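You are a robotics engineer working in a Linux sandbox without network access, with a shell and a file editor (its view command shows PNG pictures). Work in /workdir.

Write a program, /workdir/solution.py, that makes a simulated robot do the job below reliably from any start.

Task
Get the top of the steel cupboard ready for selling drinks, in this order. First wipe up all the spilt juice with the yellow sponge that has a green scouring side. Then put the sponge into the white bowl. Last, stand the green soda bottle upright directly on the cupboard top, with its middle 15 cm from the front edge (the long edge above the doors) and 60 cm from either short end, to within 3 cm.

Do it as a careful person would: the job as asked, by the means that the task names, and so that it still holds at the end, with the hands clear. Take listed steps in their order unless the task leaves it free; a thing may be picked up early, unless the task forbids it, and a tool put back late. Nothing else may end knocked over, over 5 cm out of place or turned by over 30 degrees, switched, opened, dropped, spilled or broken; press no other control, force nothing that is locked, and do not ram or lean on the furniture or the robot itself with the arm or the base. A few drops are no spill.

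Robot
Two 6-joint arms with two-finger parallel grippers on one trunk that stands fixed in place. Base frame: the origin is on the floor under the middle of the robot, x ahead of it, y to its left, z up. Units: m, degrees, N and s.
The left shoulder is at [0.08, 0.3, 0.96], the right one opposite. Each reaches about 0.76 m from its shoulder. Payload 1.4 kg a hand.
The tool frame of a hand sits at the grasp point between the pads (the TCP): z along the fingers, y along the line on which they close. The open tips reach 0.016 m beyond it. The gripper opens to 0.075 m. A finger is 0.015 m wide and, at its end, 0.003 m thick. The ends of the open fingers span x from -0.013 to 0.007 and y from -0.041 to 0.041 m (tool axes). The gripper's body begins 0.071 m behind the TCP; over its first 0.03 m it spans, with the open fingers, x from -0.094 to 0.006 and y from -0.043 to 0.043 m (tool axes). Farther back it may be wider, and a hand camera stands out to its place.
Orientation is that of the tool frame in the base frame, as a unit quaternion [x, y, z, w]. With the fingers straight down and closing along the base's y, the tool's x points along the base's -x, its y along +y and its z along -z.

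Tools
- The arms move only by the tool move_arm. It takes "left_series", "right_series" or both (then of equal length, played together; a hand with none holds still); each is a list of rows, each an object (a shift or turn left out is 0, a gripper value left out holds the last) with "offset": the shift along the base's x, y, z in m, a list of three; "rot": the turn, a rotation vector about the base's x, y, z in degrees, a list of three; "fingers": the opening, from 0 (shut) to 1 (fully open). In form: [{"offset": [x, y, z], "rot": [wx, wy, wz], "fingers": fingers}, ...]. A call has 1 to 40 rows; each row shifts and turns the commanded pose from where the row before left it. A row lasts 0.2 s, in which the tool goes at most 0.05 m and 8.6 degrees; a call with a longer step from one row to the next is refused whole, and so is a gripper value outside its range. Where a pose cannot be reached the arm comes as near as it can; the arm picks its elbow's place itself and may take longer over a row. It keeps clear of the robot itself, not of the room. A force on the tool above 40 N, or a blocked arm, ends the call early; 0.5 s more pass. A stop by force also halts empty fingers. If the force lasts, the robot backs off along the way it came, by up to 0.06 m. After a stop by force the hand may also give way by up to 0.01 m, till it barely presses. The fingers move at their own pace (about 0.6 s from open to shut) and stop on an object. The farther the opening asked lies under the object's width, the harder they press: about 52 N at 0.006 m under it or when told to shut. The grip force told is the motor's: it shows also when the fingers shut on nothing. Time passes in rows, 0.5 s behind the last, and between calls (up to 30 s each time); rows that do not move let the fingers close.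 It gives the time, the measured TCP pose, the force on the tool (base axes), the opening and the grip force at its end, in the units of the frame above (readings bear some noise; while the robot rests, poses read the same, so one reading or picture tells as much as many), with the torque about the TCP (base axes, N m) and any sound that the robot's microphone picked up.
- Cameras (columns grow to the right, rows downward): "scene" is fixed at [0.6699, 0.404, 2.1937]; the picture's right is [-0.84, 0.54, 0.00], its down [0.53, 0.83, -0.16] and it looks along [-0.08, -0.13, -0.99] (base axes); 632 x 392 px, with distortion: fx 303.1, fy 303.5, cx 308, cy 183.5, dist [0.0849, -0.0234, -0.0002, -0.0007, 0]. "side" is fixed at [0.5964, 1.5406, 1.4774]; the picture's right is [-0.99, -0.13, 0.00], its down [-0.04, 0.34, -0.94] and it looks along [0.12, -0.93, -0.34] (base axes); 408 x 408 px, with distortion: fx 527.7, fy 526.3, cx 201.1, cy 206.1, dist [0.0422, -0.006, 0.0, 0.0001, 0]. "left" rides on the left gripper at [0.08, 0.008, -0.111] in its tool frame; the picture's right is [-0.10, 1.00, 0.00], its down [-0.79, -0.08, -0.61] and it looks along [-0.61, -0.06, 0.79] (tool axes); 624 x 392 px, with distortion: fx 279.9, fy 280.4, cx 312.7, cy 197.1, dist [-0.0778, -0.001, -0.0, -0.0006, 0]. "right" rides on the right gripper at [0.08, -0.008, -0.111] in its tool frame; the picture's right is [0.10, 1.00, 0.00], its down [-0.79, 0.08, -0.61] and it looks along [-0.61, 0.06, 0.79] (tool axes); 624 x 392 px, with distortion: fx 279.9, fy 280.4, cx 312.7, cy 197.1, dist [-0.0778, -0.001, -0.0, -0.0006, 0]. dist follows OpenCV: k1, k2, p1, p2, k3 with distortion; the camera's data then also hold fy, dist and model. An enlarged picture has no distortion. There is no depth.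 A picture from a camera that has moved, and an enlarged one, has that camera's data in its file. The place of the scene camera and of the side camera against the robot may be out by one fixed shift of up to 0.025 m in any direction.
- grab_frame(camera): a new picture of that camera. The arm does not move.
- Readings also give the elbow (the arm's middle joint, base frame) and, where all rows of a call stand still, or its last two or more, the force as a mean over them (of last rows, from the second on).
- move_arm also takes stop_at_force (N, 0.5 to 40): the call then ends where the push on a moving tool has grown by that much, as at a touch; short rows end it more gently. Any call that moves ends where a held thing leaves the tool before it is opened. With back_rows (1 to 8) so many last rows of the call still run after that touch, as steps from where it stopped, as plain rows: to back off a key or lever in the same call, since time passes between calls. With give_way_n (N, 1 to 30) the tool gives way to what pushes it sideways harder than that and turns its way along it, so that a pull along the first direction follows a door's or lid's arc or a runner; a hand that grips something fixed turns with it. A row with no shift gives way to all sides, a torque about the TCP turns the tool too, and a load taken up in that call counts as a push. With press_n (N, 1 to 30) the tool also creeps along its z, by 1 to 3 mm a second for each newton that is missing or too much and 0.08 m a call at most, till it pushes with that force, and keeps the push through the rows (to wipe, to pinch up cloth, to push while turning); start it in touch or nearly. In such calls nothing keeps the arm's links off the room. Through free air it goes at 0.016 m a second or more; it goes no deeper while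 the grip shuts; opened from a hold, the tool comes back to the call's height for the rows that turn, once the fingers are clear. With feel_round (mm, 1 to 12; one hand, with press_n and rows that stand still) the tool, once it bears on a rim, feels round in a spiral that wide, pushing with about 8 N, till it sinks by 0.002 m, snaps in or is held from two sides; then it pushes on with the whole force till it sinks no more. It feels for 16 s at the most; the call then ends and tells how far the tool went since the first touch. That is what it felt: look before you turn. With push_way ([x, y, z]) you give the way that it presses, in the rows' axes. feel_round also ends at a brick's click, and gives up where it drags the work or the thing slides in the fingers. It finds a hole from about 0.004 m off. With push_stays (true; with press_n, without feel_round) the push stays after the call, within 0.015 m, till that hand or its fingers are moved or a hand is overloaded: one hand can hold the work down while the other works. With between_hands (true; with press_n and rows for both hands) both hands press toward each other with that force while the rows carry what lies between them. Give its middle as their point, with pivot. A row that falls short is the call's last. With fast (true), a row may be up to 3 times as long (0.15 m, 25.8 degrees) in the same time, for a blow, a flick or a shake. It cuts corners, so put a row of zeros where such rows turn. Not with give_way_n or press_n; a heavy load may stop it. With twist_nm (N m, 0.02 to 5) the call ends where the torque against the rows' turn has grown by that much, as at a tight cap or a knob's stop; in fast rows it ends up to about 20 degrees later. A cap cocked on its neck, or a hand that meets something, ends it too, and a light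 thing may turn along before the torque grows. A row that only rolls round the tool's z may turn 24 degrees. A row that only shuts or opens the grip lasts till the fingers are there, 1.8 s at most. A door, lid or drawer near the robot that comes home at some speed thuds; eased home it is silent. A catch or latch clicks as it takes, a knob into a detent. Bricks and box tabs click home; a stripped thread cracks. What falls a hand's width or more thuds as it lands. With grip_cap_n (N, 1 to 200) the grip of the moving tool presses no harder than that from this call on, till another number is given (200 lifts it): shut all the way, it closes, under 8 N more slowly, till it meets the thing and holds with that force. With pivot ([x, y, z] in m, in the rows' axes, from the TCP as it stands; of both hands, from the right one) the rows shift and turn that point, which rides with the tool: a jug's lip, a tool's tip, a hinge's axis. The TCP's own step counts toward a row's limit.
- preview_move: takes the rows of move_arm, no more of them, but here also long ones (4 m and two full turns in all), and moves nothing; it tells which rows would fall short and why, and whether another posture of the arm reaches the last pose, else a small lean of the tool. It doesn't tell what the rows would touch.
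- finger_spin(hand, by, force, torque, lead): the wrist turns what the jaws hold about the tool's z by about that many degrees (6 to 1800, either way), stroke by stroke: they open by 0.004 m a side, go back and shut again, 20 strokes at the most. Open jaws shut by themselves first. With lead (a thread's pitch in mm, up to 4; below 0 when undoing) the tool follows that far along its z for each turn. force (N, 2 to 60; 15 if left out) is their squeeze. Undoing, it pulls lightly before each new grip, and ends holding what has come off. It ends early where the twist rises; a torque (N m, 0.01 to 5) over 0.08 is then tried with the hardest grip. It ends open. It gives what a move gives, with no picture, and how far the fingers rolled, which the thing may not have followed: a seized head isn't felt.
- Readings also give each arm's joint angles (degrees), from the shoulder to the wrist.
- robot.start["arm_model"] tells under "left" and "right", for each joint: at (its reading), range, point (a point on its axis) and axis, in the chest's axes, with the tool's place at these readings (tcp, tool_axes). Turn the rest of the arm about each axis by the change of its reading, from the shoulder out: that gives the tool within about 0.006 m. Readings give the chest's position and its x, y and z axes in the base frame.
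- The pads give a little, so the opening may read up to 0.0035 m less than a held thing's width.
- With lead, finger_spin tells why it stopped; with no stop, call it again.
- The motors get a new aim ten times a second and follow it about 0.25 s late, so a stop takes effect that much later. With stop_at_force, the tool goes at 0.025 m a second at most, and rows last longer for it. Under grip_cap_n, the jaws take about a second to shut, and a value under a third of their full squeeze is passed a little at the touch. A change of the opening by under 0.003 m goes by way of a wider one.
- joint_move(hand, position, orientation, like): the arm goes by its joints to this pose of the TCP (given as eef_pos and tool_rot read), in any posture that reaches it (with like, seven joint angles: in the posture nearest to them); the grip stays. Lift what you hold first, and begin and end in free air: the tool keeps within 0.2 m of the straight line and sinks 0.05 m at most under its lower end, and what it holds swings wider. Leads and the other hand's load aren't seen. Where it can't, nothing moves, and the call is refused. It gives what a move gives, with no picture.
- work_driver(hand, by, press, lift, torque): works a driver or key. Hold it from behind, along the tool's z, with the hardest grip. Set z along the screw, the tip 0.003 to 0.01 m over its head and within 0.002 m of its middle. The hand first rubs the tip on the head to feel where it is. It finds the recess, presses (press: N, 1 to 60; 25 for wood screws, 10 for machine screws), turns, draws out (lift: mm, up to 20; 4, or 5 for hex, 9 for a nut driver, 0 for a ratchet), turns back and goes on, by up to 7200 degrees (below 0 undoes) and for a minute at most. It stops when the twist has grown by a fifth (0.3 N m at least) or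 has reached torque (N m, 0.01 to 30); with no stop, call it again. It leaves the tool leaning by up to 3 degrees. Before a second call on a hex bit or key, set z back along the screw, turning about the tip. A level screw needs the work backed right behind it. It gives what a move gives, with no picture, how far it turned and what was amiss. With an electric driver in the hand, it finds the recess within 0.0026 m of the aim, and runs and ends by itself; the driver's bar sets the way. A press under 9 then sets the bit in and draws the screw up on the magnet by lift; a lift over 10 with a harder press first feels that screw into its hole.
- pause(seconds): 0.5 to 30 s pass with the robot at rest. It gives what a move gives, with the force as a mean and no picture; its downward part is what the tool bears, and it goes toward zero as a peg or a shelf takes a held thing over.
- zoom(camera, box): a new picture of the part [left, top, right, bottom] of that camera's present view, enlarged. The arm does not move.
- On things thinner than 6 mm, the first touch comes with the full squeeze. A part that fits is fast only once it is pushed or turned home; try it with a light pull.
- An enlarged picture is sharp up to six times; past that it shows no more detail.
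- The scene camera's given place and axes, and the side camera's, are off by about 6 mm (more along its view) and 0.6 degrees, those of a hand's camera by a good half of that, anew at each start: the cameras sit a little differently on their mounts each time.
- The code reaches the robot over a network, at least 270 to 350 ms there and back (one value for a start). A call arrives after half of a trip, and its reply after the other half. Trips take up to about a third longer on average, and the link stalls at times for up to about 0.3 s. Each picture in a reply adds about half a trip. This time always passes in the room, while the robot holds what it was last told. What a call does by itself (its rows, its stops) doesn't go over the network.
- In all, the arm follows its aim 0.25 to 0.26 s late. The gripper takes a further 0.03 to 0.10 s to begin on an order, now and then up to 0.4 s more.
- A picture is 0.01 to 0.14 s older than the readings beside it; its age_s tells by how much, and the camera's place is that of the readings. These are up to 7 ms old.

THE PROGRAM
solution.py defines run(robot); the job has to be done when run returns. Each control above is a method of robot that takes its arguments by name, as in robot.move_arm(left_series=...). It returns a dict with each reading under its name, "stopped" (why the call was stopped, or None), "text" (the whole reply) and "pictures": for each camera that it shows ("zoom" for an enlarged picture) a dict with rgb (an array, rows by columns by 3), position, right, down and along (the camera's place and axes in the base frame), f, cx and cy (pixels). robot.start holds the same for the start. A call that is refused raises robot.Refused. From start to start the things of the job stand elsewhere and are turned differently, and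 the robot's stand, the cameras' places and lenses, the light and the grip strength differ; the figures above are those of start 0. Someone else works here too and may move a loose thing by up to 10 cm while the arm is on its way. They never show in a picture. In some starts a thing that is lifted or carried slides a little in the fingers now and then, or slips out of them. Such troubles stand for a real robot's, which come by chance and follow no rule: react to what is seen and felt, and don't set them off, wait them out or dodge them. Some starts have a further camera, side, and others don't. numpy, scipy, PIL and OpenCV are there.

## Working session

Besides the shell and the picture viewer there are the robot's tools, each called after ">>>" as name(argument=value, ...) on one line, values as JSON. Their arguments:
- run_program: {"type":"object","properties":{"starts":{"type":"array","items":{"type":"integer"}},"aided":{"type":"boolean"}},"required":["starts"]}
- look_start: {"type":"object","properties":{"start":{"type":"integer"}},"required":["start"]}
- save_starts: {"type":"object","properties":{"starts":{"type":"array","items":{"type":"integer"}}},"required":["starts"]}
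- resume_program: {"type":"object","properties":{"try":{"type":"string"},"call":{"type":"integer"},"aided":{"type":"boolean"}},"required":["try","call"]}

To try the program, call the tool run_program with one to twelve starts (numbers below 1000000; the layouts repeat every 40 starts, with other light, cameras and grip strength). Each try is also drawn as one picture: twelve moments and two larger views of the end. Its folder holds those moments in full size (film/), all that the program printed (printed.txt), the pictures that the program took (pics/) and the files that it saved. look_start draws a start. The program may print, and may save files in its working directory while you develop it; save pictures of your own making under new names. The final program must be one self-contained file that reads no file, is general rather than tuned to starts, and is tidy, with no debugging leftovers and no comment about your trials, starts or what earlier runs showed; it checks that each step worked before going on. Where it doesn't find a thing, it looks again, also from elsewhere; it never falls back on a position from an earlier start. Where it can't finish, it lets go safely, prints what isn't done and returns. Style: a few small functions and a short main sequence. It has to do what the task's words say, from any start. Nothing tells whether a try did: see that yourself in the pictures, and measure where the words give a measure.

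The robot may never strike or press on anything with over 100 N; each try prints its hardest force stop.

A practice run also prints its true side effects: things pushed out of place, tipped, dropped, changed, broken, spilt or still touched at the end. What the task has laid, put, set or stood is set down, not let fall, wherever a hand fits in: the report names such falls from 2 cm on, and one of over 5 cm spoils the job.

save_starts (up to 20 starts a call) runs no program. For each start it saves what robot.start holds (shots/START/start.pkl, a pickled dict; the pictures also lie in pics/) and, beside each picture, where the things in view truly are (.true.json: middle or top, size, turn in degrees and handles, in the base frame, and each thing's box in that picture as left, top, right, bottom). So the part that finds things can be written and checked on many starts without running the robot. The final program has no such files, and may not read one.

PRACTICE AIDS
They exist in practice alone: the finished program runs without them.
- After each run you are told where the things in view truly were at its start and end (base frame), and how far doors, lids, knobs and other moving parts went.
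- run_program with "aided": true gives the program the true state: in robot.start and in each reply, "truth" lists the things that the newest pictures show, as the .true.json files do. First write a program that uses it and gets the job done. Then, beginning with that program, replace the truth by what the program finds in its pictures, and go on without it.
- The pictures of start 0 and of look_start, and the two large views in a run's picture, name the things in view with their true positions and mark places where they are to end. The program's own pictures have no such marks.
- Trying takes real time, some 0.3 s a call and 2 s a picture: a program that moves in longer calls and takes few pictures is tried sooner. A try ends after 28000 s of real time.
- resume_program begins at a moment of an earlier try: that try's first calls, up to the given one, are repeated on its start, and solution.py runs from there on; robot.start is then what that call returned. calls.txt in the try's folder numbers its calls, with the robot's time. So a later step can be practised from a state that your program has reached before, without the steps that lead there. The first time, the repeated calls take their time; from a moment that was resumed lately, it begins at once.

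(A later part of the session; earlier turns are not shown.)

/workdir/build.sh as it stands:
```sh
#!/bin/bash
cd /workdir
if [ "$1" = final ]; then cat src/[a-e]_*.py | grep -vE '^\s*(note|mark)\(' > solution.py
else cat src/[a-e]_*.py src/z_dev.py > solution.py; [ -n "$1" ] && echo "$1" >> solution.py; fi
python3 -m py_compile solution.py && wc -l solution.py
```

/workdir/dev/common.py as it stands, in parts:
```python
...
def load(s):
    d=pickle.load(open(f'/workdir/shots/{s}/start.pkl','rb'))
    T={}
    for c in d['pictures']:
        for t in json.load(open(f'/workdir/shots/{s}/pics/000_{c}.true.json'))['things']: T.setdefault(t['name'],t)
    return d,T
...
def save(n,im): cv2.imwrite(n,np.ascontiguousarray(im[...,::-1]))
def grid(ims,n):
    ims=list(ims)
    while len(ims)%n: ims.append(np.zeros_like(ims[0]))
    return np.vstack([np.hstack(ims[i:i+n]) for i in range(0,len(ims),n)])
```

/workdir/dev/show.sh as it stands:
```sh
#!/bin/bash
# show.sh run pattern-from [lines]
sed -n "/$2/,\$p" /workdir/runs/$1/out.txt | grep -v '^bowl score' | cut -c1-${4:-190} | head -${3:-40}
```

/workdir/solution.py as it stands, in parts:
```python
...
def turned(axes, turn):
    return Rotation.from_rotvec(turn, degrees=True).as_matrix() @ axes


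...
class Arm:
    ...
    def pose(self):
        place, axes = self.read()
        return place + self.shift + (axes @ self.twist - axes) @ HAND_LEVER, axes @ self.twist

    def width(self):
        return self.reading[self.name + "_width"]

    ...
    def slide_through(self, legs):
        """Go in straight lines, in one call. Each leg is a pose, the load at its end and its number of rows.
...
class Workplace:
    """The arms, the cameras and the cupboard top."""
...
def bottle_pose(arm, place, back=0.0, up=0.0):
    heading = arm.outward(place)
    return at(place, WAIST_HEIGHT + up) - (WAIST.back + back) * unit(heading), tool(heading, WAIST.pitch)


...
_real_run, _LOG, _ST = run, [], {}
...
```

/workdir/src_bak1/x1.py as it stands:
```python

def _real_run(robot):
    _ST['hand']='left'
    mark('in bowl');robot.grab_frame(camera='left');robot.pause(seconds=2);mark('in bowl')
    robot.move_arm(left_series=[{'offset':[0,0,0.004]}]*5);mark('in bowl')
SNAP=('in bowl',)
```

```bash
cd /workdir; dev/show.sh 024_start23 'left over' 50 200; echo; dev/show.sh 024_start3 'found bottle' 50 200
```

```text
left over 0
found bowl [ 0.7629 -0.023 ]
  move left rows 6 load -1.0 at [0.4979 0.2188 0.9213] err [-1.5 -0.3 -3.6] dq [ 0.1  0.2  0.4 -0.3  0.4 -0.1] w 0.0449
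MARK laid t 69.0 call 35 sponge [0.515, 0.193, 0.916] yaw 169 | soda b [0.57, -0.25, 1.02] foot 0.904 | cereal [0.758, -0.045, 0.934]
  move left rows 24 load 0.0 at [0.4961 0.22   0.9212] err [-1.4  0.7 -3.7] dq [ 0.   0.1  0.1  0.5 -0.   0.3] w 0.075
  move left rows 2 load 0.0 at [0.4969 0.2194 0.9243] err [-0.4 -0.1 -0.7] dq [-0.1  0.2  0.2 -0.6 -0.3 -0.3] w 0.075
MARK flat t 75.9 call 37 sponge [0.515, 0.193, 0.916] yaw 169 | soda b [0.57, -0.25, 1.02] foot 0.904 | cereal [0.758, -0.045, 0.934]
  move left rows 5 load 0.0 at [0.4987 0.2186 0.9594] err [ 0.8 -0.5  2.8] dq [-0.  -0.3 -0.3  0.5  0.1 -0. ] w 0.0448
MARK lifted t 81.2 call 40 sponge [0.517, 0.194, 0.948] yaw 169 | soda b [0.57, -0.25, 1.02] foot 0.904 | cereal [0.758, -0.045, 0.934]
  move left rows 8 load 0.0 at [0.4988 0.2174 1.0304] err [ 0.1 -1.2  2.4] dq [-0.3 -0.2 -0.4  0.7 -0.4  0. ] w 0.0448
  move left rows 30 load 0.0 at [0.6497 0.0271 1.0264] err [-0.5 -1.6  0.4] dq [-0.1  0.1 -0.2  0.1  0.3  0.2] w 0.0448
track -2 4 width 54
bowl [ 0.7629 -0.021 ]
Trying again: the place is out of reach
  move left rows 6 load 0.0 at [0.6501 0.0308 1.0037] err [ 1.1 -0.7  2.2] dq [-0.  -0.1  0.3 -0.9 -0.1 -0. ] w 0.0448
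  move left rows 10 load 0.0 at [0.577  0.0638 1.0662] err [ 0.8 -0.8 -0.3] dq [-0.   0.1  0.2 -0.6  0.1  0.1] w 0.075
  move left rows 18 load 0.0 at [0.3295 0.35   1.0296] err [-0.5  0.  -0.4] dq [ 0.  -0.2  0.3 -0.2  0.1  0.3] w 0.075
found bowl [ 0.7629 -0.023 ]
in bowl 1.9999999999999998e-05 0.0018279999999999998
  move left rows 13 load 0.0 at [0.3612 0.2499 1.1287] err [ 1.2 -0.1 -1.3] dq [ 0.1  0.3 -0.  -0.1  0.3  0.3] w 0.075
  move left rows 13 load 0.0 at [0.3304 0.3494 1.0315] err [ 0.4 -0.6  1.5] dq [-0.2 -0.1 -0.1 -0.  -0.1 -0.1] w 0.075
  move left rows 13 load 0.0 at [0.3599 0.2492 1.1282] err [-0.1 -0.8 -1.8] dq [-0.1  0.1  0.3 -0.1  0.1  0.1] w 0.075
  move left rows 13 load 0.0 at [0.3294 0.3496 1.0307] err [-0.6 -0.4  0.7] dq [-0.2 -0.6  0.4 -0.4 -0.3 -0.4] w 0.075
  move right rows 13 load 0.0 at [ 0.3597 -0.2511  1.1281] err [-0.3 -1.1 -1.9] dq [-0.3 -0.   0.5 -0.1 -0.3 -0.4] w 0.0748
  move right rows 13 load 0.0 at [ 0.3289 -0.3515  1.0304] err [-1.1 -1.5  0.4] dq [-0.4 -0.4  0.3 -0.1 -0.1 -0.3] w 0.0748
  move right rows 13 load 0.0 at [ 0.3595 -0.2493  1.1286] err [-0.5  0.7 -1.4] dq [ 0.   0.2  0.   0.2 -0.3 -0.3] w 0.0748
  move right rows 13 load 0.0 at [ 0.3294 -0.3507  1.0306] err [-0.6 -0.7  0.6] dq [-0.1 -0.2  0.1 -0.   0.1  0.1] w 0.0748
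Not done: putting the sponge into the bowl; standing the bottle at its place (I cannot find the sponge).
MARK end t 133.7 call 64 sponge [0.651, 0.005, 0.943] yaw 160 | soda b [0.57, -0.25, 1.02] foot 0.904 | cereal [0.758, -0.045, 0.934]

found bottle [ 0.5664 -0.207 ]
bottle off [ -20. -250.]
  move right rows 18 load 0.0 at [ 0.4456 -0.2294  1.0257] err [-0.8 -0.4  0.7] dq [-0.  -0.3  0.3 -0.3 -0.   0. ] w 0.0751
fit [-7.3 -8.  -0.1 -0.5  1.1 -0.5] n 26 med 0.33
  aligned [-5.6 -5.1  4.6] [ 0.6  1.2 -0.2]
  move right rows 6 load 0.0 at [ 0.4864 -0.2215  1.0194] err [ 0.6  0.3 -0.6] dq [ 0.1  0.2  0.  -0.4  0.3 -0.1] w 0.0751
fit [-4.3 -1.1 -1.7 -0.1  0.9 -0.6] n 26 med 0.42
  aligned [-8.7 -3.7  6.4] [1.2 2.1 0.1]
  move right rows 10 load 0.0 at [ 0.5258 -0.2146  0.9836] err [ 0.7 -0.  -1.4] dq [ 0.2  0.3 -0.2  0.   0.5 -0.1] w 0.0751
  move right rows 9 load 0.0 at [ 0.5745 -0.2058  0.9838] err [ 0.2 -0.2 -1.2] dq [-0.1  0.2 -0.  -0.  -0.3 -0.3] w 0.0751
MARK before grip t 123.4 call 59 sponge [0.774, 0.162, 0.941] yaw 169 | soda b [0.57, -0.2, 1.02] foot 0.904 | cereal [0.777, 0.161, 0.934]
MARK gripped t 125.8 call 60 sponge [0.774, 0.162, 0.941] yaw 169 | soda b [0.57, -0.2, 1.02] foot 0.904 | cereal [0.777, 0.161, 0.934]
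  move right rows 16 load 5.1 at [ 0.5749 -0.2043  1.0097] err [0.4 1.2 4.8] dq [ 0.1 -0.3  0.2 -1.   0.   0.2] w 0.0552
MARK borne t 129.9 call 61 sponge [0.774, 0.162, 0.941] yaw 169 | soda b [0.569, -0.2, 1.044] tilt 1 foot 0.927 | cereal [0.777, 0.161, 0.934]
  move right rows 28 load 5.1 at [0.594  0.0502 1.0003] err [0.7 2.8 7.4] dq [ 0.2 -0.1 -0.4 -0.7  0.1 -0.3] w 0.0552
MARK borne t 136.9 call 63 sponge [0.774, 0.162, 0.941] yaw 169 | soda b [0.59, 0.049, 1.03] tilt 1 foot 0.913 | cereal [0.777, 0.161, 0.934]
  move right rows 12 load 0.0 at [0.5941 0.0482 0.9838] err [0.9 0.8 2.9] dq [-0.1  0.   0.2 -1.1 -0.4  0.3] w 0.0552
MARK unloaded t 140.6 call 65 sponge [0.774, 0.162, 0.941] yaw 169 | soda b [0.589, 0.049, 1.017] tilt 1 foot 0.9 | cereal [0.777, 0.161, 0.934]
MARK open t 144.4 call 68 sponge [0.774, 0.162, 0.941] yaw 169 | soda b [0.59, 0.049, 1.016] foot 0.9 | cereal [0.777, 0.161, 0.934]
  move right rows 14 load 0.0 at [ 0.5103 -0.0068  0.9825] err [ 0.4 -1.1 -1.9] dq [-0.1  0.1  0.1  0.1  0.2  0. ] w 0.0748
MARK back t 148.1 call 69 sponge [0.774, 0.162, 0.941] yaw 169 | soda b [0.59, 0.049, 1.016] foot 0.9 | cereal [0.777, 0.161, 0.934]
  move right rows 22 load 0.0 at [ 0.3299 -0.3493  1.033 ] err [-0.1  0.7  3. ] dq [ 0.1 -0.3 -0.4  0.3 -0.1 -0.2] w 0.0748
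found bottle [0.5844 0.041 ]
bottle off [-2. -2.]
The job is done.
MARK end t 153.4 call 71 sponge [0.774, 0.162, 0.941] yaw 169 | soda b [0.59, 0.049, 1.016] foot 0.9 | cereal [0.777, 0.161, 0.934]
```

```bash
cd /workdir/dev; cat f3.py; cat > f4.py <<'EOF'
import sys,pickle,numpy as np
np.set_printoptions(precision=4, suppress=True, linewidth=220)
for run in sys.argv[1:]:
    L=pickle.load(open(f'/workdir/runs/{run}/log.pkl','rb'));print(run)
    for k,e in enumerate(L):
        if e[0]=='move_arm':
            h='left' if 'left_series' in e[2] else 'right'; r=e[1]
            if r[h+'_width']<0.07 and r[h+'_grip_force']>2:
                T={t['name']:t for t in r.get('truth',[])}
                b=T.get('soda bottle',{}); s=T.get('sponge',{})
                print(k,h,'t',r['t'],'pos',np.array(r[h+'_eef_pos']),'w',r[h+'_width'],'gf',r[h+'_grip_force'],'F',r[h+'_wrist_force'],'T',r[h+'_torque'],'| b',b.get('centre'),b.get('tilt'),'| s',s.get('centre'),s.get('tilt'))
EOF
python3 f4.py 024_start3 024_start5 024_start1 | awk '!/^[0-9]+ left/ || /w 0.05/'
```

```text
import glob,sys
from common import *
for d in sorted(glob.glob('../runs/'+sys.argv[1]+'_*')):
    if not os.path.exists(d+'/log.pkl'): continue
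    L=pickle.load(open(d+'/log.pkl','rb'));o=[]
    for k,e in enumerate(L):
        if e[0]=='move_arm' and e[2].get('grip_cap_n'):
            h='left' if 'left_series' in e[2] else 'right';r=e[1]
            n=next(x for x in L[k+1:] if x[0]=='move_arm')[1]
            o.append(f"{k}{h[0]} cap{e[2]['grip_cap_n']} w {r[h+'_width']} F {r[h+'_grip_force']} -> {n[h+'_width']} F {n[h+'_grip_force']}")
    print(d[8:],' | '.join(o))
024_start3
46 left t 98.0 pos [0.772  0.1642 0.959 ] w 0.0531 gf 4.6 F [-0.7, -0.7, 0.8] T [-0.04, -0.07, -0.01] | b [0.57, -0.2, 1.02] 0 | s [0.779, 0.159, 0.947] None
60 right t 125.8 pos [ 0.5862 -0.1968  0.9862] w 0.0553 gf 36.3 F [-2.1, -0.6, 0.5] T [0.02, 0.0, -0.03] | b [0.57, -0.2, 1.02] 0 | s [0.774, 0.162, 0.941] None
61 right t 129.9 pos [ 0.586  -0.1953  1.0117] w 0.0552 gf 35.8 F [0.8, -0.4, -1.8] T [0.03, 0.0, -0.01] | b [0.569, -0.2, 1.044] 1 | s [0.774, 0.162, 0.941] None
63 right t 136.9 pos [0.6028 0.0598 1.0023] w 0.0552 gf 35.8 F [2.5, 1.3, -2.2] T [-0.01, 0.04, -0.03] | b [0.59, 0.049, 1.03] 1 | s [0.774, 0.162, 0.941] None
65 right t 140.6 pos [0.603  0.0578 0.9858] w 0.0552 gf 35.4 F [0.2, 1.4, 2.5] T [-0.06, 0.2, 0.02] | b [0.589, 0.049, 1.017] 1 | s [0.774, 0.162, 0.941] None
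024_start5
46 left t 97.8 pos [0.755 0.086 0.949] w 0.0514 gf 4.5 F [-9.0, 2.9, 0.0] T [-0.06, -0.08, 0.02] | b [0.57, -0.15, 1.02] 0 | s [0.753, 0.086, 0.949] None
60 right t 125.3 pos [ 0.5821 -0.1495  0.986 ] w 0.0546 gf 36.9 F [-3.0, -1.7, 0.2] T [0.02, -0.02, 0.0] | b [0.57, -0.151, 1.02] 0 | s [0.749, 0.087, 0.941] None
61 right t 129.4 pos [ 0.5838 -0.1493  1.0144] w 0.0573 gf 38.3 F [-0.6, -0.3, -1.5] T [0.0, 0.01, 0.0] | b [0.568, -0.153, 1.023] 1 | s [0.749, 0.087, 0.941] None
63 right t 136.4 pos [0.601  0.1109 1.0186] w 0.0573 gf 38.9 F [-0.1, -0.3, -1.1] T [-0.06, 0.13, 0.05] | b [0.588, 0.101, 1.024] 3 | s [0.749, 0.087, 0.941] None
65 right t 140.2 pos [0.6012 0.1121 1.0154] w 0.0573 gf 38.1 F [-1.8, -3.9, 4.0] T [0.04, 0.2, 0.11] | b [0.589, 0.102, 1.024] 5 | s [0.749, 0.087, 0.941] None
024_start1
58 left t 123.3 pos [0.7989 0.2606 0.9919] w 0.0529 gf 4.9 F [2.6, 0.0, 1.2] T [-0.01, -0.03, 0.01] | b [0.62, -0.1, 1.02] 0 | s [0.805, 0.262, 0.961] None
72 left t 155.2 pos [ 0.6217 -0.1123  1.0075] w 0.0568 gf 32.1 F [-3.5, 1.9, 1.2] T [0.03, 0.08, -0.02] | b [0.62, -0.1, 1.02] 0 | s [0.814, 0.263, 0.944] None
73 left t 159.2 pos [ 0.6209 -0.1156  1.0262] w 0.0568 gf 31.9 F [5.9, -4.2, -2.5] T [0.0, 0.01, -0.04] | b [0.62, -0.102, 1.035] 1 | s [0.814, 0.263, 0.944] None
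75 left t 166.0 pos [0.6533 0.1363 1.0422] w 0.0576 gf 35.4 F [3.4, -1.2, -0.4] T [-0.05, 0.24, -0.05] | b [0.644, 0.14, 1.018] 6 | s [0.814, 0.263, 0.944] None
77 left t 169.9 pos [0.6544 0.1361 1.0388] w 0.0576 gf 35.2 F [-1.3, -1.5, 5.5] T [0.0, 0.27, 0.02] | b [0.645, 0.14, 1.018] 5 | s [0.814, 0.263, 0.944] None
```

View /workdir/runs/024_start5/film.png

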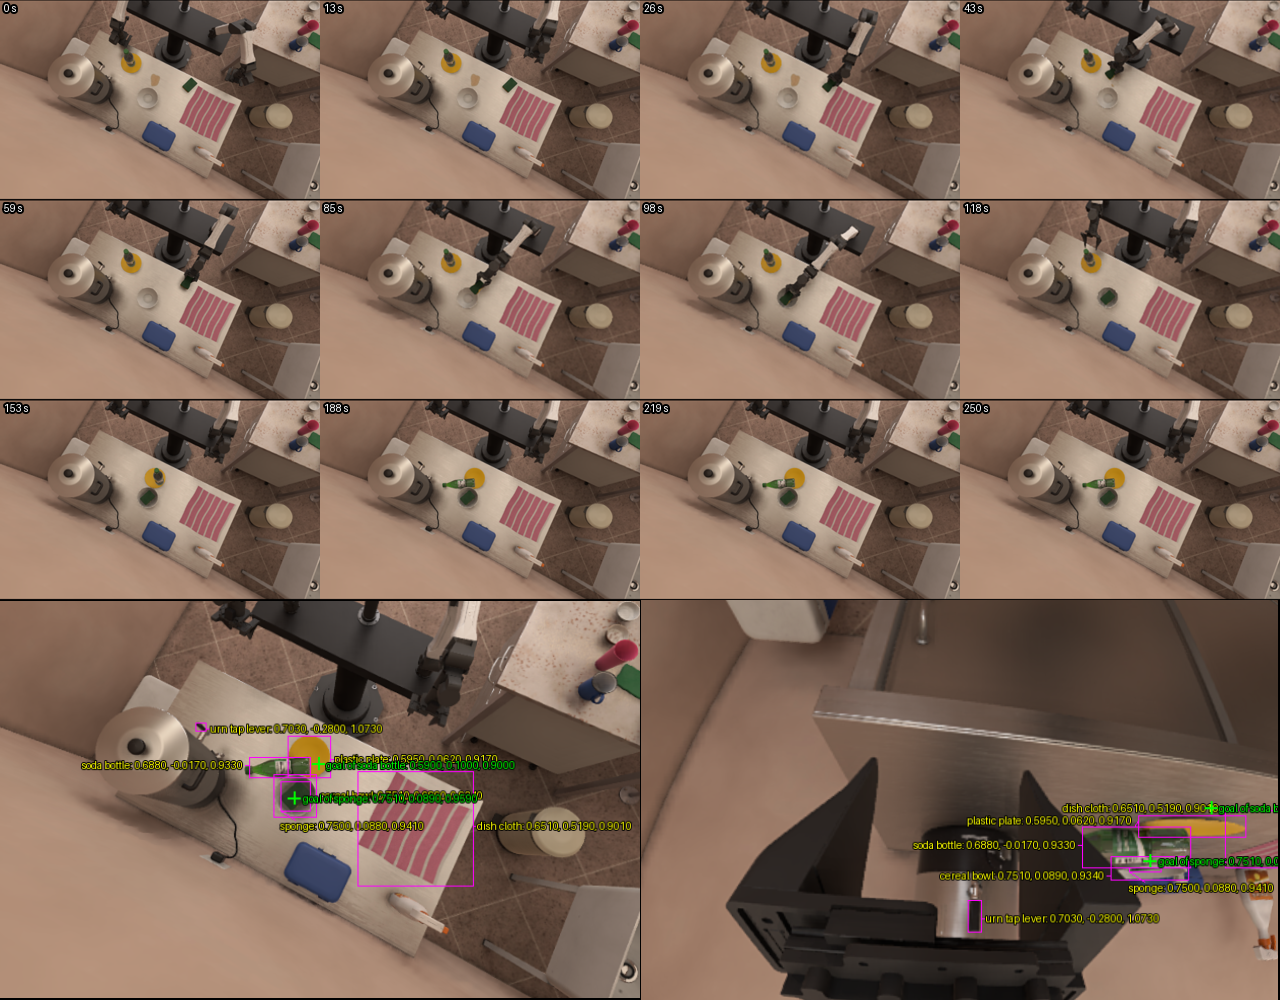

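```bash
cd /workdir/dev; python3 - <<'EOF'
from common import *
L=pickle.load(open('../runs/024_start3/log.pkl','rb'))
for t in L[0][1]['truth']:
    if t['name'] in('lid','soda bottle','plastic plate','cereal bowl','sponge'): print(t)
ims=[]
for k,e in enumerate(L):
    if e[0]=='pic' and e[4]=='right': print(k); ims.append(e[1]['pictures']['right']['rgb'][::-1,::-1])
for k,e in enumerate(L):
    if e[0]=='pic' and e[4]=='side' and k>60: print('side',k); ims.append(cv2.resize(list(e[1]['pictures'].values())[0]['rgb'],(624,392)))
save('v.png',grid(ims[:4],2))
EOF
```

```text
{'name': 'sponge', 'centre': [0.519, 0.215, 0.916], 'corners': [[0.486, 0.257, 0.929], [0.467, 0.2, 0.903], [0.552, 0.173, 0.903], [0.571, 0.23, 0.903]], 'top_z': 0.932}
{'name': 'cereal bowl', 'centre': [0.779, 0.161, 0.934], 'size': [0.15, 0.148, 0.068], 'yaw': -95.0, 'tilt': 0, 'foot_top_z': [0.9, 0.968]}
{'name': 'soda bottle', 'centre': [0.57, -0.2, 1.02], 'size': [0.066, 0.066, 0.233], 'yaw': 0.0, 'tilt': 0, 'foot_top_z': [0.904, 1.137]}
{'name': 'plastic plate', 'centre': [0.57, -0.2, 0.906], 'size': [0.156, 0.152, 0.013], 'yaw': 0.0, 'tilt': 0, 'foot_top_z': [0.9, 0.913]}
{'name': 'lid', 'centre': [0.57, -0.2, 1.132], 'size': [0.032, 0.032, 0.016], 'yaw': 0.0, 'tilt': 0, 'foot_top_z': [1.124, 1.14]}
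55
57
side 62
side 64
side 66
```

View /workdir/dev/v.png

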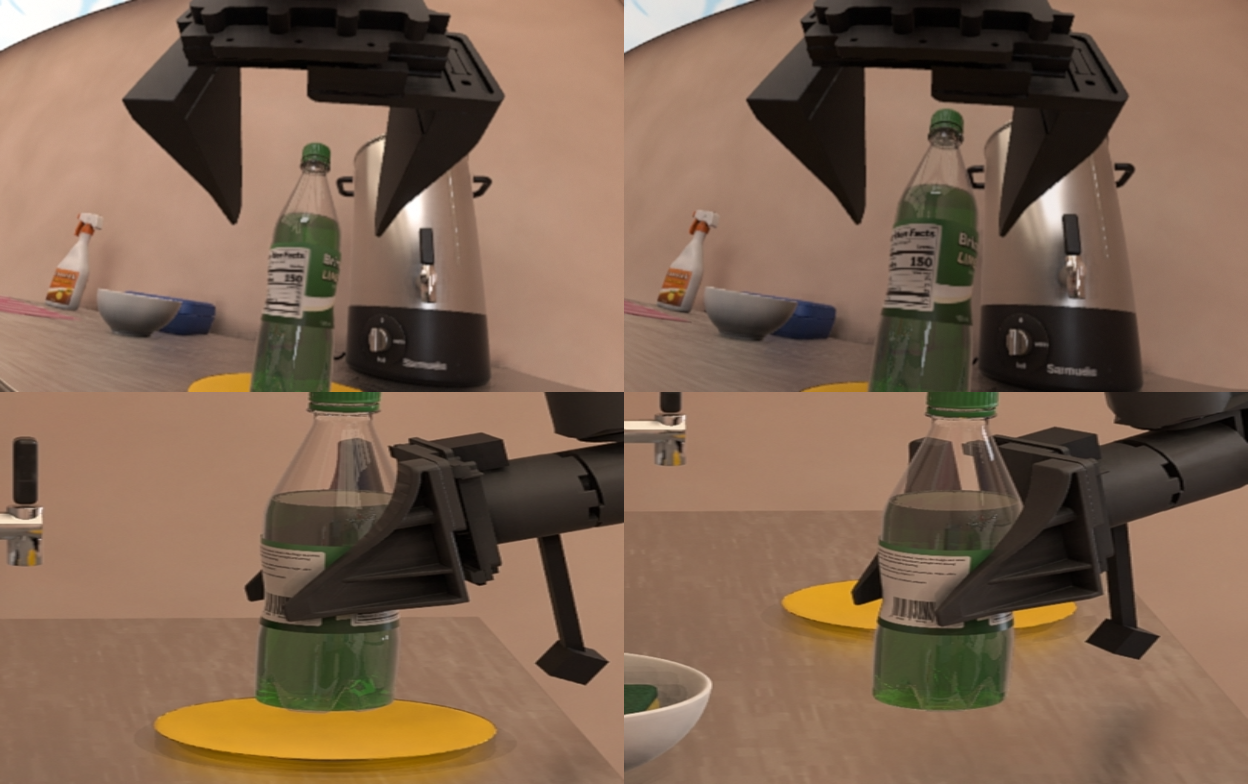

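```bash
cd /workdir/dev; cat aim.py; cat ../src/x1.py; cat common.py; python3 f3.py '01[4-9]' | cut -c1-330; python3 f3.py '02*' | cut -c1-330; sed -n 55,66p ../runs/024_start5/calls.txt | cut -c1-150
```

```text
import pickle,numpy as np,sys
from scipy.spatial.transform import Rotation
L=pickle.load(open('/workdir/runs/'+sys.argv[1]+'/log.pkl','rb'));h=sys.argv[3]
p=np.array(L[0][1][h+'_eef_pos']);R=Rotation.from_quat(L[0][1][h+'_tool_rot'])
for e in L[1:int(sys.argv[2])+1]:
    if e[0]=='move_arm':
        for x in e[2].get(h+'_series',[]): p=p+x['offset'];R=Rotation.from_rotvec(x['rot'],degrees=True)*R
print('AIM=',(p.tolist(),R.as_matrix().tolist()))
def _real_run(robot):
    L = pickle.load(open('/workdir/runs/017_start5/log.pkl', 'rb')) if 0 else None
    work = Workplace(robot); arm = work.right; _ST['hand'] = 'right'
    arm.aim = np.array(AIM[0]), np.array(AIM[1])
    arm.shift = np.array([-14.7, -9.9, -8.8]) / 1000; arm.twist = turned(np.eye(3), [0.9, 4.2, -0.7])
    place = np.array([0.5665, -0.162]); h = arm.outward(place)
    pose = lambda z, p: (at(place, z) + 0.008 * unit(h), tool(h, p))
    for z, p in ((0.125, 85), (0.11, 80), (0.097, 78), (0.085, 76)):
        arm.grip(1); arm.slide(*pose(z, p), speed=0.05)
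        arm.grip(0, grip_cap_n=40); print('RES', z, p, arm.pose()[0], arm.width()); mark('g')
    arm.holding = True
    for up, load in ((0, 5.1), (0.01, 5.1), (0.02, 5.1), (0.03, 5.1), (0.04, 5.1)):
        arm.slide(*pose(z + up, p), speed=0.05, load=load); print('RES', up, arm.pose()[0], arm.width()); mark('h')
    mark('g')
import json,pickle,numpy as np,os,cv2
def load(s):
    d=pickle.load(open(f'/workdir/shots/{s}/start.pkl','rb'))
    T={}
    for c in d['pictures']:
        for t in json.load(open(f'/workdir/shots/{s}/pics/000_{c}.true.json'))['things']: T.setdefault(t['name'],t)
    return d,T
def proj(p,P):
    P=np.asarray(P,float); q=P-p['position']
    z=q@p['along']; x=q@p['right']/z; y=q@p['down']/z
    k=p.get('dist'); 
    if k is not None:
        r2=x*x+y*y; g=1+k[0]*r2+k[1]*r2*r2+k[4]*r2**3
        x,y=x*g+2*k[2]*x*y+k[3]*(r2+2*x*x), y*g+k[2]*(r2+2*y*y)+2*k[3]*x*y
    return np.stack([p['cx']+p['f']*x,p['cy']+p.get('fy',p['f'])*y],-1)
def ortho(p,z,x0,x1,y0,y1,res):
    # rows: x decreasing downward ; cols: y decreasing to right
    xs=np.arange(x1,x0,-res); ys=np.arange(y1,y0,-res)
    X,Y=np.meshgrid(xs,ys,indexing='ij')
    uv=proj(p,np.stack([X,Y,np.full_like(X,z)],-1)).astype(np.float32)
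    return cv2.remap(p['rgb'],uv[...,0],uv[...,1],cv2.INTER_CUBIC)
def save(n,im): cv2.imwrite(n,np.ascontiguousarray(im[...,::-1]))
def grid(ims,n):
    ims=list(ims)
    while len(ims)%n: ims.append(np.zeros_like(ims[0]))
    return np.vstack([np.hstack(ims[i:i+n]) for i in range(0,len(ims),n)])
014_start0 27l cap10 w 0.0485 F 6.2 -> 0.0443 F 6.8 | 71r cap40 w 0.0588 F 36.3 -> 0.0588 F 35.6
014_start2 15l cap10 w 0.0458 F 5.2 -> 0.043 F 6.6 | 61l cap40 w 0.0592 F 37.7 -> 0.0592 F 37.2
014_start4 15l cap10 w 0.0425 F 6.7 -> 0.0365 F 6.6 | 58r cap40 w 0.0581 F 31.8 -> 0.0581 F 32.4 | 77l cap40 w 0.0595 F 33.7 -> 0.0595 F 33.1
014_start8 17l cap10 w 0.0456 F 6.5 -> 0.0432 F 6.4 | 65l cap40 w 0.0599 F 37.0 -> 0.0599 F 36.1
015_start1 27l cap10 w 0.0481 F 6.4 -> 0.0449 F 5.8
015_start10 16l cap10 w 0.0442 F 6.7 -> 0.0401 F 6.8 | 60l cap40 w 0.0582 F 40.4 -> 0.0581 F 40.4
015_start11 27l cap10 w 0.0429 F 6.4 -> 0.0404 F 5.5 | 74r cap40 w 0.0584 F 35.8 -> 0.0584 F 35.8
015_start3 15l cap10 w 0.0483 F 4.9 -> 0.0471 F 5.8
015_start5 15l cap10 w 0.0486 F 6.3 -> 0.0457 F 6.9
015_start6 15l cap10 w 0.0454 F 6.8 -> 0.0428 F 6.4 | 61r cap40 w 0.058 F 36.8 -> 0.058 F 36.1
015_start7 16l cap10 w 0.0392 F 6.6 -> 0.0364 F 6.0 | 60r cap40 w 0.0584 F 37.1 -> 0.0584 F 37.4
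015_start9 28l cap10 w 0.0436 F 6.0 -> 0.041 F 6.5 | 72l cap40 w 0.0588 F 32.3 -> 0.0588 F 32.4
017_start1 25l cap10 w 0.0501 F 6.1 -> 0.0471 F 6.1 | 53l cap10 w 0.0543 F 6.3 -> 0.0509 F 7.0 | 82l cap40 w 0.0588 F 33.7 -> 0.0578 F 35.4
017_start3 13l cap10 w 0.0477 F 6.5 -> 0.0447 F 6.2 | 39l cap10 w 0.0434 F 5.6 -> 0.0401 F 6.6 | 67r cap40 w 0.0579 F 35.1 -> 0.0132 F 0.2
017_start5 13l cap10 w 0.0487 F 6.4 -> 0.0459 F 7.0 | 37l cap10 w 0.0403 F 5.9 -> 0.0372 F 5.6 | 68r cap40 w 0.058 F 38.1 -> 0.03 F 38.3 | 83l cap40 w 0.0597 F 37.1 -> 0.0597 F 37.7 | 100l cap40 w 0.0585 F 37.9 -> 0.0583 F 38.3
017_start8 14l cap10 w 0.0435 F 6.1 -> 0.0407 F 6.3 | 39l cap10 w 0.0482 F 6.0 -> 0.0457 F 6.7 | 72l cap40 w 0.0594 F 35.9 -> 0.0594 F 36.3
018_start1 
019_start1 
021_start5 3r cap40 w 0.0581 F 35.5 -> 0.0751 F 0.1 | 6r cap40 w 0.0577 F 37.5 -> 0.0746 F 0.2 | 9r cap40 w 0.0564 F 36.3 -> 0.0748 F 0.0 | 12r cap40 w 0.0552 F 40.4 -> 0.0552 F 39.8
022_start1 26l cap10 w 0.0452 F 6.3 -> 0.0422 F 6.3 | 49l cap10 w 0.0481 F 6.3 -> 0.0432 F 6.8
022_start15 14l cap10 w 0.0461 F 6.0 -> 0.0461 F 5.7 | 37l cap10 w 0.037 F 7.1 -> 0.0339 F 6.0
022_start19 25l cap10 w 0.0474 F 6.8 -> 0.0445 F 6.7 | 48l cap10 w 0.033 F 6.7 -> 0.0303 F 6.7
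022_start23 13l cap10 w 0.0482 F 6.2 -> 0.0443 F 6.1 | 36l cap10 w 0.0245 F 5.7 -> 0.0001 F 43.3 | 51l cap10 w 0.0477 F 6.3 -> 0.0448 F 5.9 | 60l cap10 w 0.016 F 2.3 -> 0.0026 F 22.3 | 74l cap10 w 0.0466 F 6.6 -> 0.0434 F 6.8 | 83l cap10 w 0.032 F 6.0 -> 0.0289 F 5.9 | 99l cap10 w 0.0481 F 6.0 -> 0.0467 F 6.8 | 112l cap10 w 0.00
022_start3 13l cap10 w 0.047 F 7.2 -> 0.047 F 5.7 | 37l cap10 w 0.0408 F 6.1 -> 0.0357 F 6.0
022_start5 14l cap10 w 0.0443 F 6.1 -> 0.0417 F 6.8 | 36l cap10 w 0.0304 F 6.8 -> 0.0279 F 5.9
023_start23 13l cap10 w 0.0503 F 6.1 -> 0.0454 F 6.3 | 37l cap10 w 0.0358 F 6.0 -> 0.0299 F 6.2 | 82r cap40 w 0.056 F 33.6 -> 0.056 F 33.6
023_start3 13l cap10 w 0.0477 F 6.4 -> 0.0467 F 5.8 | 38l cap10 w 0.0146 F 0.0 -> 0.0 F 41.7 | 52l cap10 w 0.048 F 6.6 -> 0.0449 F 6.4 | 61l cap10 w 0.0386 F 6.2 -> 0.0355 F 5.9
023_start5 13l cap10 w 0.0506 F 6.1 -> 0.0478 F 6.5 | 38l cap10 w 0.0129 F 2.5 -> 0.0015 F 28.0 | 52l cap10 w 0.0457 F 6.6 -> 0.0454 F 6.3 | 61l cap10 w 0.0028 F 20.6 -> 0.0023 F 20.0 | 75l cap10 w 0.0487 F 5.9 -> 0.0461 F 7.1 | 86l cap10 w 0.0001 F 0.1 -> 0.0001 F 0.0 | 100l cap10 w 0.048 F 6.7 -> 0.0477 F 6.3 | 111l cap10 w 0.
024_start1 26l cap10 w 0.048 F 6.4 -> 0.0449 F 5.9 | 49l cap10 w 0.0489 F 5.8 -> 0.0463 F 6.3 | 72l cap40 w 0.0568 F 32.1 -> 0.0568 F 31.9
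024_start23 14l cap10 w 0.0481 F 6.2 -> 0.0449 F 5.9 | 39l cap10 w 0.0477 F 5.8 -> 0.0448 F 5.7
024_start3 14l cap10 w 0.0477 F 6.3 -> 0.0447 F 6.2 | 37l cap10 w 0.044 F 6.8 -> 0.0412 F 6.4 | 60r cap40 w 0.0553 F 36.3 -> 0.0552 F 35.8
024_start5 14l cap10 w 0.048 F 7.2 -> 0.0479 F 6.5 | 37l cap10 w 0.0435 F 6.7 -> 0.0433 F 5.8 | 60r cap40 w 0.0546 F 36.9 -> 0.0573 F 38.3 | 80l cap40 w 0.0 F 38.6 -> 0.0 F 38.4
55 115.2 s grab_frame
56 117.5 s move_arm
57 117.8 s grab_frame
58 120.9 s move_arm
59 123.6 s move_arm
60 125.3 s move_arm
61 129.4 s move_arm
62 129.7 s zoom
63 136.4 s move_arm
64 136.7 s zoom
65 140.2 s move_arm
66 140.6 s zoom
```

```bash
cd /workdir; cat > src/x1.py <<'EOF'
def _real_run(robot):
    work = Workplace(robot); arm = work.right; _ST['hand'] = 'right'
    arm.aim = np.array(AIM[0]), np.array(AIM[1])
    arm.shift = np.array([-3.5, -4.4, 9.7]) / 1000; arm.twist = turned(np.eye(3), [0.6, 3.0, -1.2])
    place = np.array([0.5665, -0.162]); arm.holding = True
    def rep():
        b = next(t for t in _ST['r']['truth'] if t['name'] == 'soda bottle'); r = _ST['r']
        print('RES', r['t'], 'hand', arm.pose()[0], 'rel', (1000 * (np.array(b['centre']) - arm.pose()[0])).round(0), 'foot', b['foot_top_z'][0], 'tilt', b['tilt'], 'w', arm.width(), 'gf', r['right_grip_force'], 'F', r['right_wrist_force'])
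    rep()
    for up, load in ((0, 2.5), (0, 5.1), (0.01, 5.1), (0.02, 5.1), (0.03, 5.1), (0.04, 5.1), (0.05, 5.1), (0.06, 5.1)):
        arm.slide_through([(bottle_pose(arm, place, up=up + 0.005), load, 4), (bottle_pose(arm, place, up=up), load, 2)]); rep()
    for dy in list(np.arange(0.03, 0.25, 0.03)) + list(np.arange(0.21, 0.1, -0.03)) + list(np.arange(0.15, 0.25, 0.03)):
        arm.slide_through([(bottle_pose(arm, place + [0, dy], up=0.065), 5.1, 5), (bottle_pose(arm, place + [0, dy], up=0.06), 5.1, 2)]); rep()
EOF
./build.sh "$(python3 dev/aim.py 024_start5 60 right)"; cat src/x1.py >> solution.py; python3 -m py_compile solution.py
```

```text
1022 solution.py
```

>>> resume_program(try="024_start5", call=60, aided=true)

```text
start 5: the program ran to its end; ended at 177 s after 24 calls; force stops 0; side effects: soda is still touched; picture: runs/025_start5/film.png
truly, at the start (base frame, m): sponge middle [0.522, 0.316, 0.916]; cereal bowl middle [0.752, 0.089, 0.934], turned 1.0 degrees; soda bottle middle [0.57, -0.15, 1.02], turned 0.0 degrees; steel cupboard top top [0.742, 0.1, 0.9], turned -90.0 degrees; plastic plate middle [0.57, -0.15, 0.906], turned 0.0 degrees; lid middle [0.57, -0.15, 1.132], turned 0.0 degrees; urn tap lever middle [0.703, -0.28, 1.073], turned to 0.0 degrees (shut 0.0, open 60.0); dish cloth middle [0.651, 0.519, 0.901]; urn heat dial middle [0.75, -0.22, 0.951], turned to 180.0 degrees (shut 180.0, open 0.0); right steel cupboard sliding door middle [0.514, -0.166, 0.528], slid to 0.0 (shut 0.0, open 0.44)
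truly, at the end (base frame, m): sponge middle [0.752, 0.088, 0.941]; cereal bowl middle [0.751, 0.089, 0.934], turned 2.0 degrees; soda bottle middle [0.569, 0.086, 1.071], turned 21.0 degrees; steel cupboard top top [0.742, 0.1, 0.9], turned -90.0 degrees; lid middle [0.57, 0.088, 1.183], turned 21.0 degrees; plastic plate middle [0.57, -0.15, 0.906], turned 0.0 degrees; lunch box clip middle [0.87, 0.28, 0.945], turned to 0.0 degrees (shut 0.0, open 95.0); urn heat dial middle [0.75, -0.22, 0.951], turned to 180.0 degrees (shut 180.0, open 0.0); dish cloth middle [0.651, 0.519, 0.901]; urn tap lever middle [0.703, -0.28, 1.073], turned to 0.0 degrees (shut 0.0, open 60.0); lunch box lid middle [0.945, 0.28, 0.967], turned to -0.0 degrees (shut 0.0, open 105.0); lunch box middle [0.948, 0.28, 0.921], turned -90.0 degrees; urn cord middle [0.985, -0.047, 0.948]
truly, parts that move: urn tap lever turns from 0 (shut) to 60 (open) degrees: 0 at the start, 0 to 0 on the way, 0 at the end; urn heat dial turns from 180 (shut) to 0 (open) degrees: 180 at the start, 180 to 180 on the way, 180 at the end; right steel cupboard sliding door slides from 0 (shut) to 440 (open) mm: 0 at the start, 0 to 0 on the way, 0 at the end; lunch box clip turns from 0 (shut) to 95 (open) degrees: 0 at the start, 0 to 0 on the way, 0 at the end; left steel cupboard sliding door slides from 0 (shut) to 440 (open) mm: 0 at the start, 0 to 0 on the way, 0 at the end; lunch box lid turns from 0 (shut) to 105 (open) degrees: -0 at the start, -0 to -0 on the way, -0 at the end
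```

```bash
cd /workdir; grep RES runs/025_start5/out.txt | cut -c1-200
```

```text
RES 123.1 hand [ 0.5745 -0.1586  0.9838] rel [-4.  8. 36.] foot 0.904 tilt 0 w 0.0546 gf 39.4 F [-3.6, -1.3, 1.4]
RES 125.2 hand [ 0.5742 -0.1602  0.985 ] rel [-5.  8. 35.] foot 0.904 tilt 0 w 0.0546 gf 39.6 F [-0.9, 0.6, 0.6]
RES 128.2 hand [ 0.5806 -0.1579  1.0011] rel [-8.  6. 20.] foot 0.904 tilt 1 w 0.0562 gf 42.0 F [1.8, 1.2, 0.2]
RES 130.2 hand [ 0.5752 -0.1603  1.0014] rel [-7.  7. 21.] foot 0.904 tilt 1 w 0.0562 gf 41.7 F [0.4, 0.1, -0.9]
RES 132.3 hand [ 0.5755 -0.1576  1.0113] rel [-6.  6. 20.] foot 0.914 tilt 1 w 0.0562 gf 41.8 F [0.3, 0.3, -2.2]
RES 134.4 hand [ 0.5763 -0.1609  1.0216] rel [-7.  8. 20.] foot 0.924 tilt 1 w 0.0562 gf 42.1 F [-1.8, -0.6, -2.6]
RES 136.5 hand [ 0.5762 -0.1585  1.0321] rel [-6.  6. 20.] foot 0.935 tilt 1 w 0.0562 gf 41.1 F [0.7, -0.1, -1.3]
RES 138.6 hand [ 0.5756 -0.1604  1.0413] rel [-7.  6. 20.] foot 0.944 tilt 1 w 0.0562 gf 41.7 F [0.3, 0.9, -2.7]
RES 140.6 hand [ 0.5755 -0.1577  1.0491] rel [-7.  5. 20.] foot 0.952 tilt 1 w 0.0562 gf 41.5 F [2.5, -0.2, -0.6]
RES 142.9 hand [ 0.5747 -0.1266  1.051 ] rel [-7.  5. 20.] foot 0.954 tilt 1 w 0.0562 gf 41.8 F [0.8, 0.6, -0.5]
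RES 145.2 hand [ 0.5763 -0.0985  1.0514] rel [-6.  4. 20.] foot 0.954 tilt 1 w 0.0562 gf 41.8 F [0.4, -0.5, -1.8]
RES 147.5 hand [ 0.5749 -0.0682  1.0515] rel [-6.  4. 20.] foot 0.953 tilt 1 w 0.0562 gf 42.0 F [0.1, -0.6, -3.2]
RES 149.8 hand [ 0.5747 -0.0377  1.0516] rel [-7.  4. 19.] foot 0.953 tilt 1 w 0.0562 gf 41.7 F [2.1, -0.6, -1.5]
RES 152.0 hand [ 0.5744 -0.0078  1.0515] rel [-6.  3. 19.] foot 0.952 tilt 1 w 0.0562 gf 42.2 F [-0.7, -0.8, -2.3]
RES 154.3 hand [0.5738 0.0242 1.051 ] rel [-6.  3. 18.] foot 0.951 tilt 2 w 0.0562 gf 41.9 F [1.2, -0.1, -2.1]
RES 156.8 hand [0.5732 0.0532 1.0551] rel [-6.  3. 18.] foot 0.955 tilt 1 w 0.0562 gf 42.0 F [0.8, 0.0, -0.8]
RES 159.1 hand [0.5729 0.0845 1.0502] rel [-6.  3. 17.] foot 0.949 tilt 2 w 0.0562 gf 41.4 F [1.0, 0.3, -2.4]
RES 161.3 hand [0.5735 0.0552 1.0498] rel [-9.  6. 17.] foot 0.949 tilt 2 w 0.0562 gf 41.7 F [0.0, 0.0, -2.8]
RES 163.6 hand [0.5749 0.0238 1.0491] rel [-8.  6. 18.] foot 0.949 tilt 2 w 0.0562 gf 41.3 F [1.6, 1.3, -3.7]
RES 165.9 hand [ 0.5745 -0.0061  1.0487] rel [-7.  6. 18.] foot 0.949 tilt 2 w 0.0562 gf 41.6 F [0.7, 1.2, -3.4]
RES 168.2 hand [ 0.5741 -0.0381  1.0475] rel [-7.  7. 18.] foot 0.948 tilt 2 w 0.0562 gf 41.8 F [0.1, -0.4, -3.6]
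RES 170.5 hand [ 0.5748 -0.0059  1.0512] rel [-6.  3. 19.] foot 0.952 tilt 1 w 0.0562 gf 41.8 F [0.2, 0.6, -1.6]
RES 172.7 hand [0.5735 0.0249 1.0515] rel [-7.  3. 19.] foot 0.952 tilt 2 w 0.0562 gf 41.7 F [0.3, 0.6, -2.6]
RES 175.0 hand [0.5742 0.0532 1.0517] rel [-6.  3. 17.] foot 0.951 tilt 1 w 0.0562 gf 41.6 F [1.1, -0.5, -2.9]
RES 177.3 hand [0.5744 0.084  1.0538] rel [-5.  2. 17.] foot 0.953 tilt 1 w 0.0562 gf 41.9 F [-0.4, -0.1, -3.1]
```

```bash
cd /workdir; grep -E 'RES|MARK' runs/021_start5/out.txt | cut -c1-170 | sed 's/sponge [^|]*|//'; echo; grep -E 'MARK|move|!!' runs/017_start5/out.txt | sed -n '/before grip/,$p' | awk '/MARK before grip/{n++} n>=2' | sed 's/sponge [^|]*|//' | cut -c1-170 | head -24;  echo; grep -E 'MARK|move|!!' runs/017_start3/out.txt | awk '/MARK before grip/{n++} n>=2' | sed 's/sponge [^|]*|//' | cut -c1-250 | head -12
```

```text
MARK start t 131.2 call 0  soda b [0.57, -0.15, 1.02] foot 0.904 | cereal [0.75, 0.09, 0.934]
RES 0.125 85 [ 0.5739 -0.1577  1.025 ] 0.0581
MARK g t 135.7 call 3  soda b [0.57, -0.152, 1.021] tilt 1 foot 0.904 | cereal [0.75, 0.09, 0.934]
RES 0.11 80 [ 0.5746 -0.1597  1.0092] 0.0577
MARK g t 140.6 call 6  soda b [0.571, -0.152, 1.021] tilt 1 foot 0.904 | cereal [0.75, 0.09, 0.934]
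RES 0.097 78 [ 0.5737 -0.1586  0.9947] 0.0564
MARK g t 145.4 call 9  soda b [0.57, -0.151, 1.02] foot 0.904 | cereal [0.75, 0.09, 0.934]
RES 0.085 76 [ 0.5731 -0.1605  0.983 ] 0.0552
MARK g t 150.1 call 12  soda b [0.571, -0.152, 1.021] tilt 1 foot 0.904 | cereal [0.75, 0.09, 0.934]
RES 0 [ 0.5756 -0.1591  0.9898] 0.0552
MARK h t 152.6 call 13  soda b [0.572, -0.152, 1.025] tilt 1 foot 0.908 | cereal [0.75, 0.09, 0.934]
RES 0.01 [ 0.574  -0.1583  0.9977] 0.0552
MARK h t 153.9 call 14  soda b [0.571, -0.152, 1.032] tilt 1 foot 0.915 | cereal [0.75, 0.09, 0.934]
RES 0.02 [ 0.5756 -0.16    1.0087] 0.0552
MARK h t 155.4 call 15  soda b [0.572, -0.152, 1.043] tilt 1 foot 0.926 | cereal [0.75, 0.09, 0.934]
RES 0.03 [ 0.5743 -0.1578  1.0198] 0.0552
MARK h t 156.9 call 16  soda b [0.571, -0.152, 1.054] tilt 1 foot 0.937 | cereal [0.75, 0.09, 0.934]
RES 0.04 [ 0.5751 -0.1593  1.0291] 0.0552
MARK h t 158.4 call 17  soda b [0.572, -0.152, 1.063] tilt 1 foot 0.946 | cereal [0.75, 0.09, 0.934]
MARK g t 158.4 call 17  soda b [0.572, -0.152, 1.063] tilt 1 foot 0.946 | cereal [0.75, 0.09, 0.934]
MARK end t 158.4 call 17  soda b [0.572, -0.152, 1.063] tilt 1 foot 0.946 | cereal [0.75, 0.09, 0.934]

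MARK before grip t 134.0 call 67  soda b [0.57, -0.15, 1.02] foot 0.904 | cereal [0.752, 0.091, 0.934]
MARK gripped t 135.7 call 68  soda b [0.571, -0.152, 1.021] tilt 1 foot 0.904 | cereal [0.752, 0.091, 0.934]
!! {'stopped': 'stopped in row 39 (right hand): the arm was blocked; the commanded pose is now the measured one', 't': 144.9, "right joints allow a turn about the tool's 
  move right rows 2 load 0.0 at [0.5961 0.0905 1.1183] err [ 0.  -0.1  0.1] dq [-0. -0.  0.  0. -0.  0.] w 0.03
  move right rows 10 load 0.0 at [0.5398 0.0528 1.1084] err [ 0.1  1.9 -8. ] dq [ 0.1  0.4  0.1  0.7 -0.2  0.1] w 0.0748
  move right rows 25 load 0.0 at [ 0.3109 -0.3564  1.0165] err [-4.4  3.5 -4.7] dq [ 0.4 -0.5  1.1  0.2 -0.1  0.4] w 0.0748
  move left rows 22 load 0.0 at [0.5106 0.1233 1.0358] err [ 2.1  3.6 -4.2] dq [ 0.4  0.5 -0.  -0.  -0.1  0.1] w 0.0746
  move left rows 5 load 0.0 at [0.5565 0.1021 1.0217] err [ 1.6  1.  -3.3] dq [ 0.   0.5 -0.1 -0.2 -0.4  0.1] w 0.0746
  move left rows 2 load 0.0 at [0.5541 0.1011 1.0253] err [-0.8 -0.   0.3] dq [ 0.  -0.2  0.1  0.2  0.3  0.2] w 0.0746
  move left rows 4 load 0.0 at [0.5739 0.0939 1.0265] err [0.4 0.2 1.5] dq [ 0.1 -0.1 -0.  -0.2  0.1 -0. ] w 0.0746
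  move left rows 9 load 0.0 at [0.6213 0.0751 1.0267] err [1.4 0.1 1.7] dq [ 0.1  0.1 -0.3 -0.2  0.1  0. ] w 0.0746
MARK before grip t 172.2 call 82  soda b [0.617, 0.087, 1.021] tilt 1 foot 0.904 | cereal [0.752, 0.091, 0.934]
MARK gripped t 173.9 call 83  soda b [0.617, 0.087, 1.021] tilt 1 foot 0.904 | cereal [0.752, 0.091, 0.934]
  move left rows 29 load 0.0 at [0.5959 0.0916 1.0293] err [2.  0.5 6.3] dq [ 0.2 -0.   0.  -1.5  0.6  0.5] w 0.0597
MARK unloaded t 180.6 call 84  soda b [0.59, 0.1, 1.024] tilt 2 foot 0.906 | cereal [0.752, 0.091, 0.934]
MARK open t 183.6 call 86  soda b [0.602, 0.089, 1.022] tilt 7 foot 0.901 | cereal [0.752, 0.091, 0.934]
  move left rows 14 load 0.0 at [0.5043 0.1287 1.029 ] err [1.8 2.  1.4] dq [ 0.4  0.2 -0.  -0.6  0.3  0. ] w 0.075
MARK back t 187.2 call 87  soda b [0.595, 0.087, 1.022] tilt 7 foot 0.902 | cereal [0.752, 0.091, 0.934]
  move left rows 23 load 0.0 at [0.3113 0.3458 1.0479] err [0.9 0.7 2. ] dq [ 0.1 -0.3 -0.1 -0.2  0.2  0.4] w 0.075
  move left rows 22 load 0.0 at [0.4905 0.1127 1.0358] err [ 2.5  1.5 -4.2] dq [ 0.2  0.9 -0.  -0.7 -0.1  0.2] w 0.075
  move left rows 8 load 0.0 at [0.5364 0.0923 1.0234] err [ 2.6  1.3 -1.6] dq [ 0.3  0.5 -0.4 -0.1  0.2  0.2] w 0.075
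  move left rows 2 load 0.0 at [0.5341 0.0927 1.0226] err [ 0.3  1.7 -2.4] dq [ 0.2  0.1  0.2 -0.1  0.2  0.1] w 0.075
  move left rows 4 load 0.0 at [0.5332 0.0923 1.0237] err [-0.6  1.2 -1.3] dq [ 0.2 -0.   0.5 -0.6  0.3  0.4] w 0.075
  move left rows 4 load 0.0 at [0.5528 0.0844 1.0223] err [ 0.7  1.5 -2.7] dq [ 0.1  0.2 -0.1  0.3 -0.2  0.3] w 0.075

MARK before grip t 133.6 call 66  soda b [0.57, -0.2, 1.02] foot 0.904 | cereal [0.774, 0.161, 0.934]
MARK gripped t 135.3 call 67  soda b [0.57, -0.2, 1.02] foot 0.904 | cereal [0.774, 0.161, 0.934]
!! {'stopped': 'stopped in row 21 (right hand): the held thing left the tool; the commanded pose is now the measured one', 't': 140.2, "right joints allow a turn about the tool's z of": [110.0, -110.0], 'heard': 'thud', 'stopped in row 21 (right hand
  move right rows 2 load 0.0 at [ 0.5883 -0.0493  1.1127] err [ 0.5 -1.2  0.1] dq [-0.1 -0.   0.1 -0.1  0.  -0. ] w 0.0
  move right rows 8 load 0.0 at [ 0.5218 -0.079   1.1202] err [-2.6 -1.8  3.4] dq [ 0.1 -0.7  0.6 -0.5  0.4 -0. ] w 0.0749
  move right rows 23 load 0.0 at [ 0.3116 -0.3636  1.0302] err [-2.1 -3.4  7.8] dq [-0.7 -1.  -0.7  0.6  0.  -0.5] w 0.0749
  move left rows 22 load 0.0 at [0.6065 0.0902 1.0408] err [2.6 0.7 0.8] dq [ 0.1  0.4 -0.4 -0.4 -0.2 -0.1] w 0.0751
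  move left rows 2 load 0.0 at [0.6065 0.0902 1.041 ] err [0.  0.  0.2] dq [ 0. -0. -0.  0.  0.  0.] w 0.0751
  move left rows 8 load 0.0 at [0.5436 0.1162 1.0574] err [2.3 1.1 1. ] dq [ 0.2  0.3 -0.3 -0.3 -0.1 -0. ] w 0.0751
  move left rows 21 load 0.0 at [0.3013 0.347  1.0378] err [ 1.4 -0.1  3.8] dq [-0.1 -0.  -0.7  0.2 -0.1 -0.1] w 0.0751
  move left rows 22 load 0.0 at [0.6054 0.0887 1.0421] err [ 1.5 -0.8  2.1] dq [-0.   0.2 -0.3 -0.4 -0.2 -0.2] w 0.0751
  move left rows 2 load 0.0 at [0.6063 0.0882 1.0414] err [ 0.9 -0.5 -0.7] dq [-0.   0.3 -0.2 -0.  -0.  -0. ] w 0.0751
```

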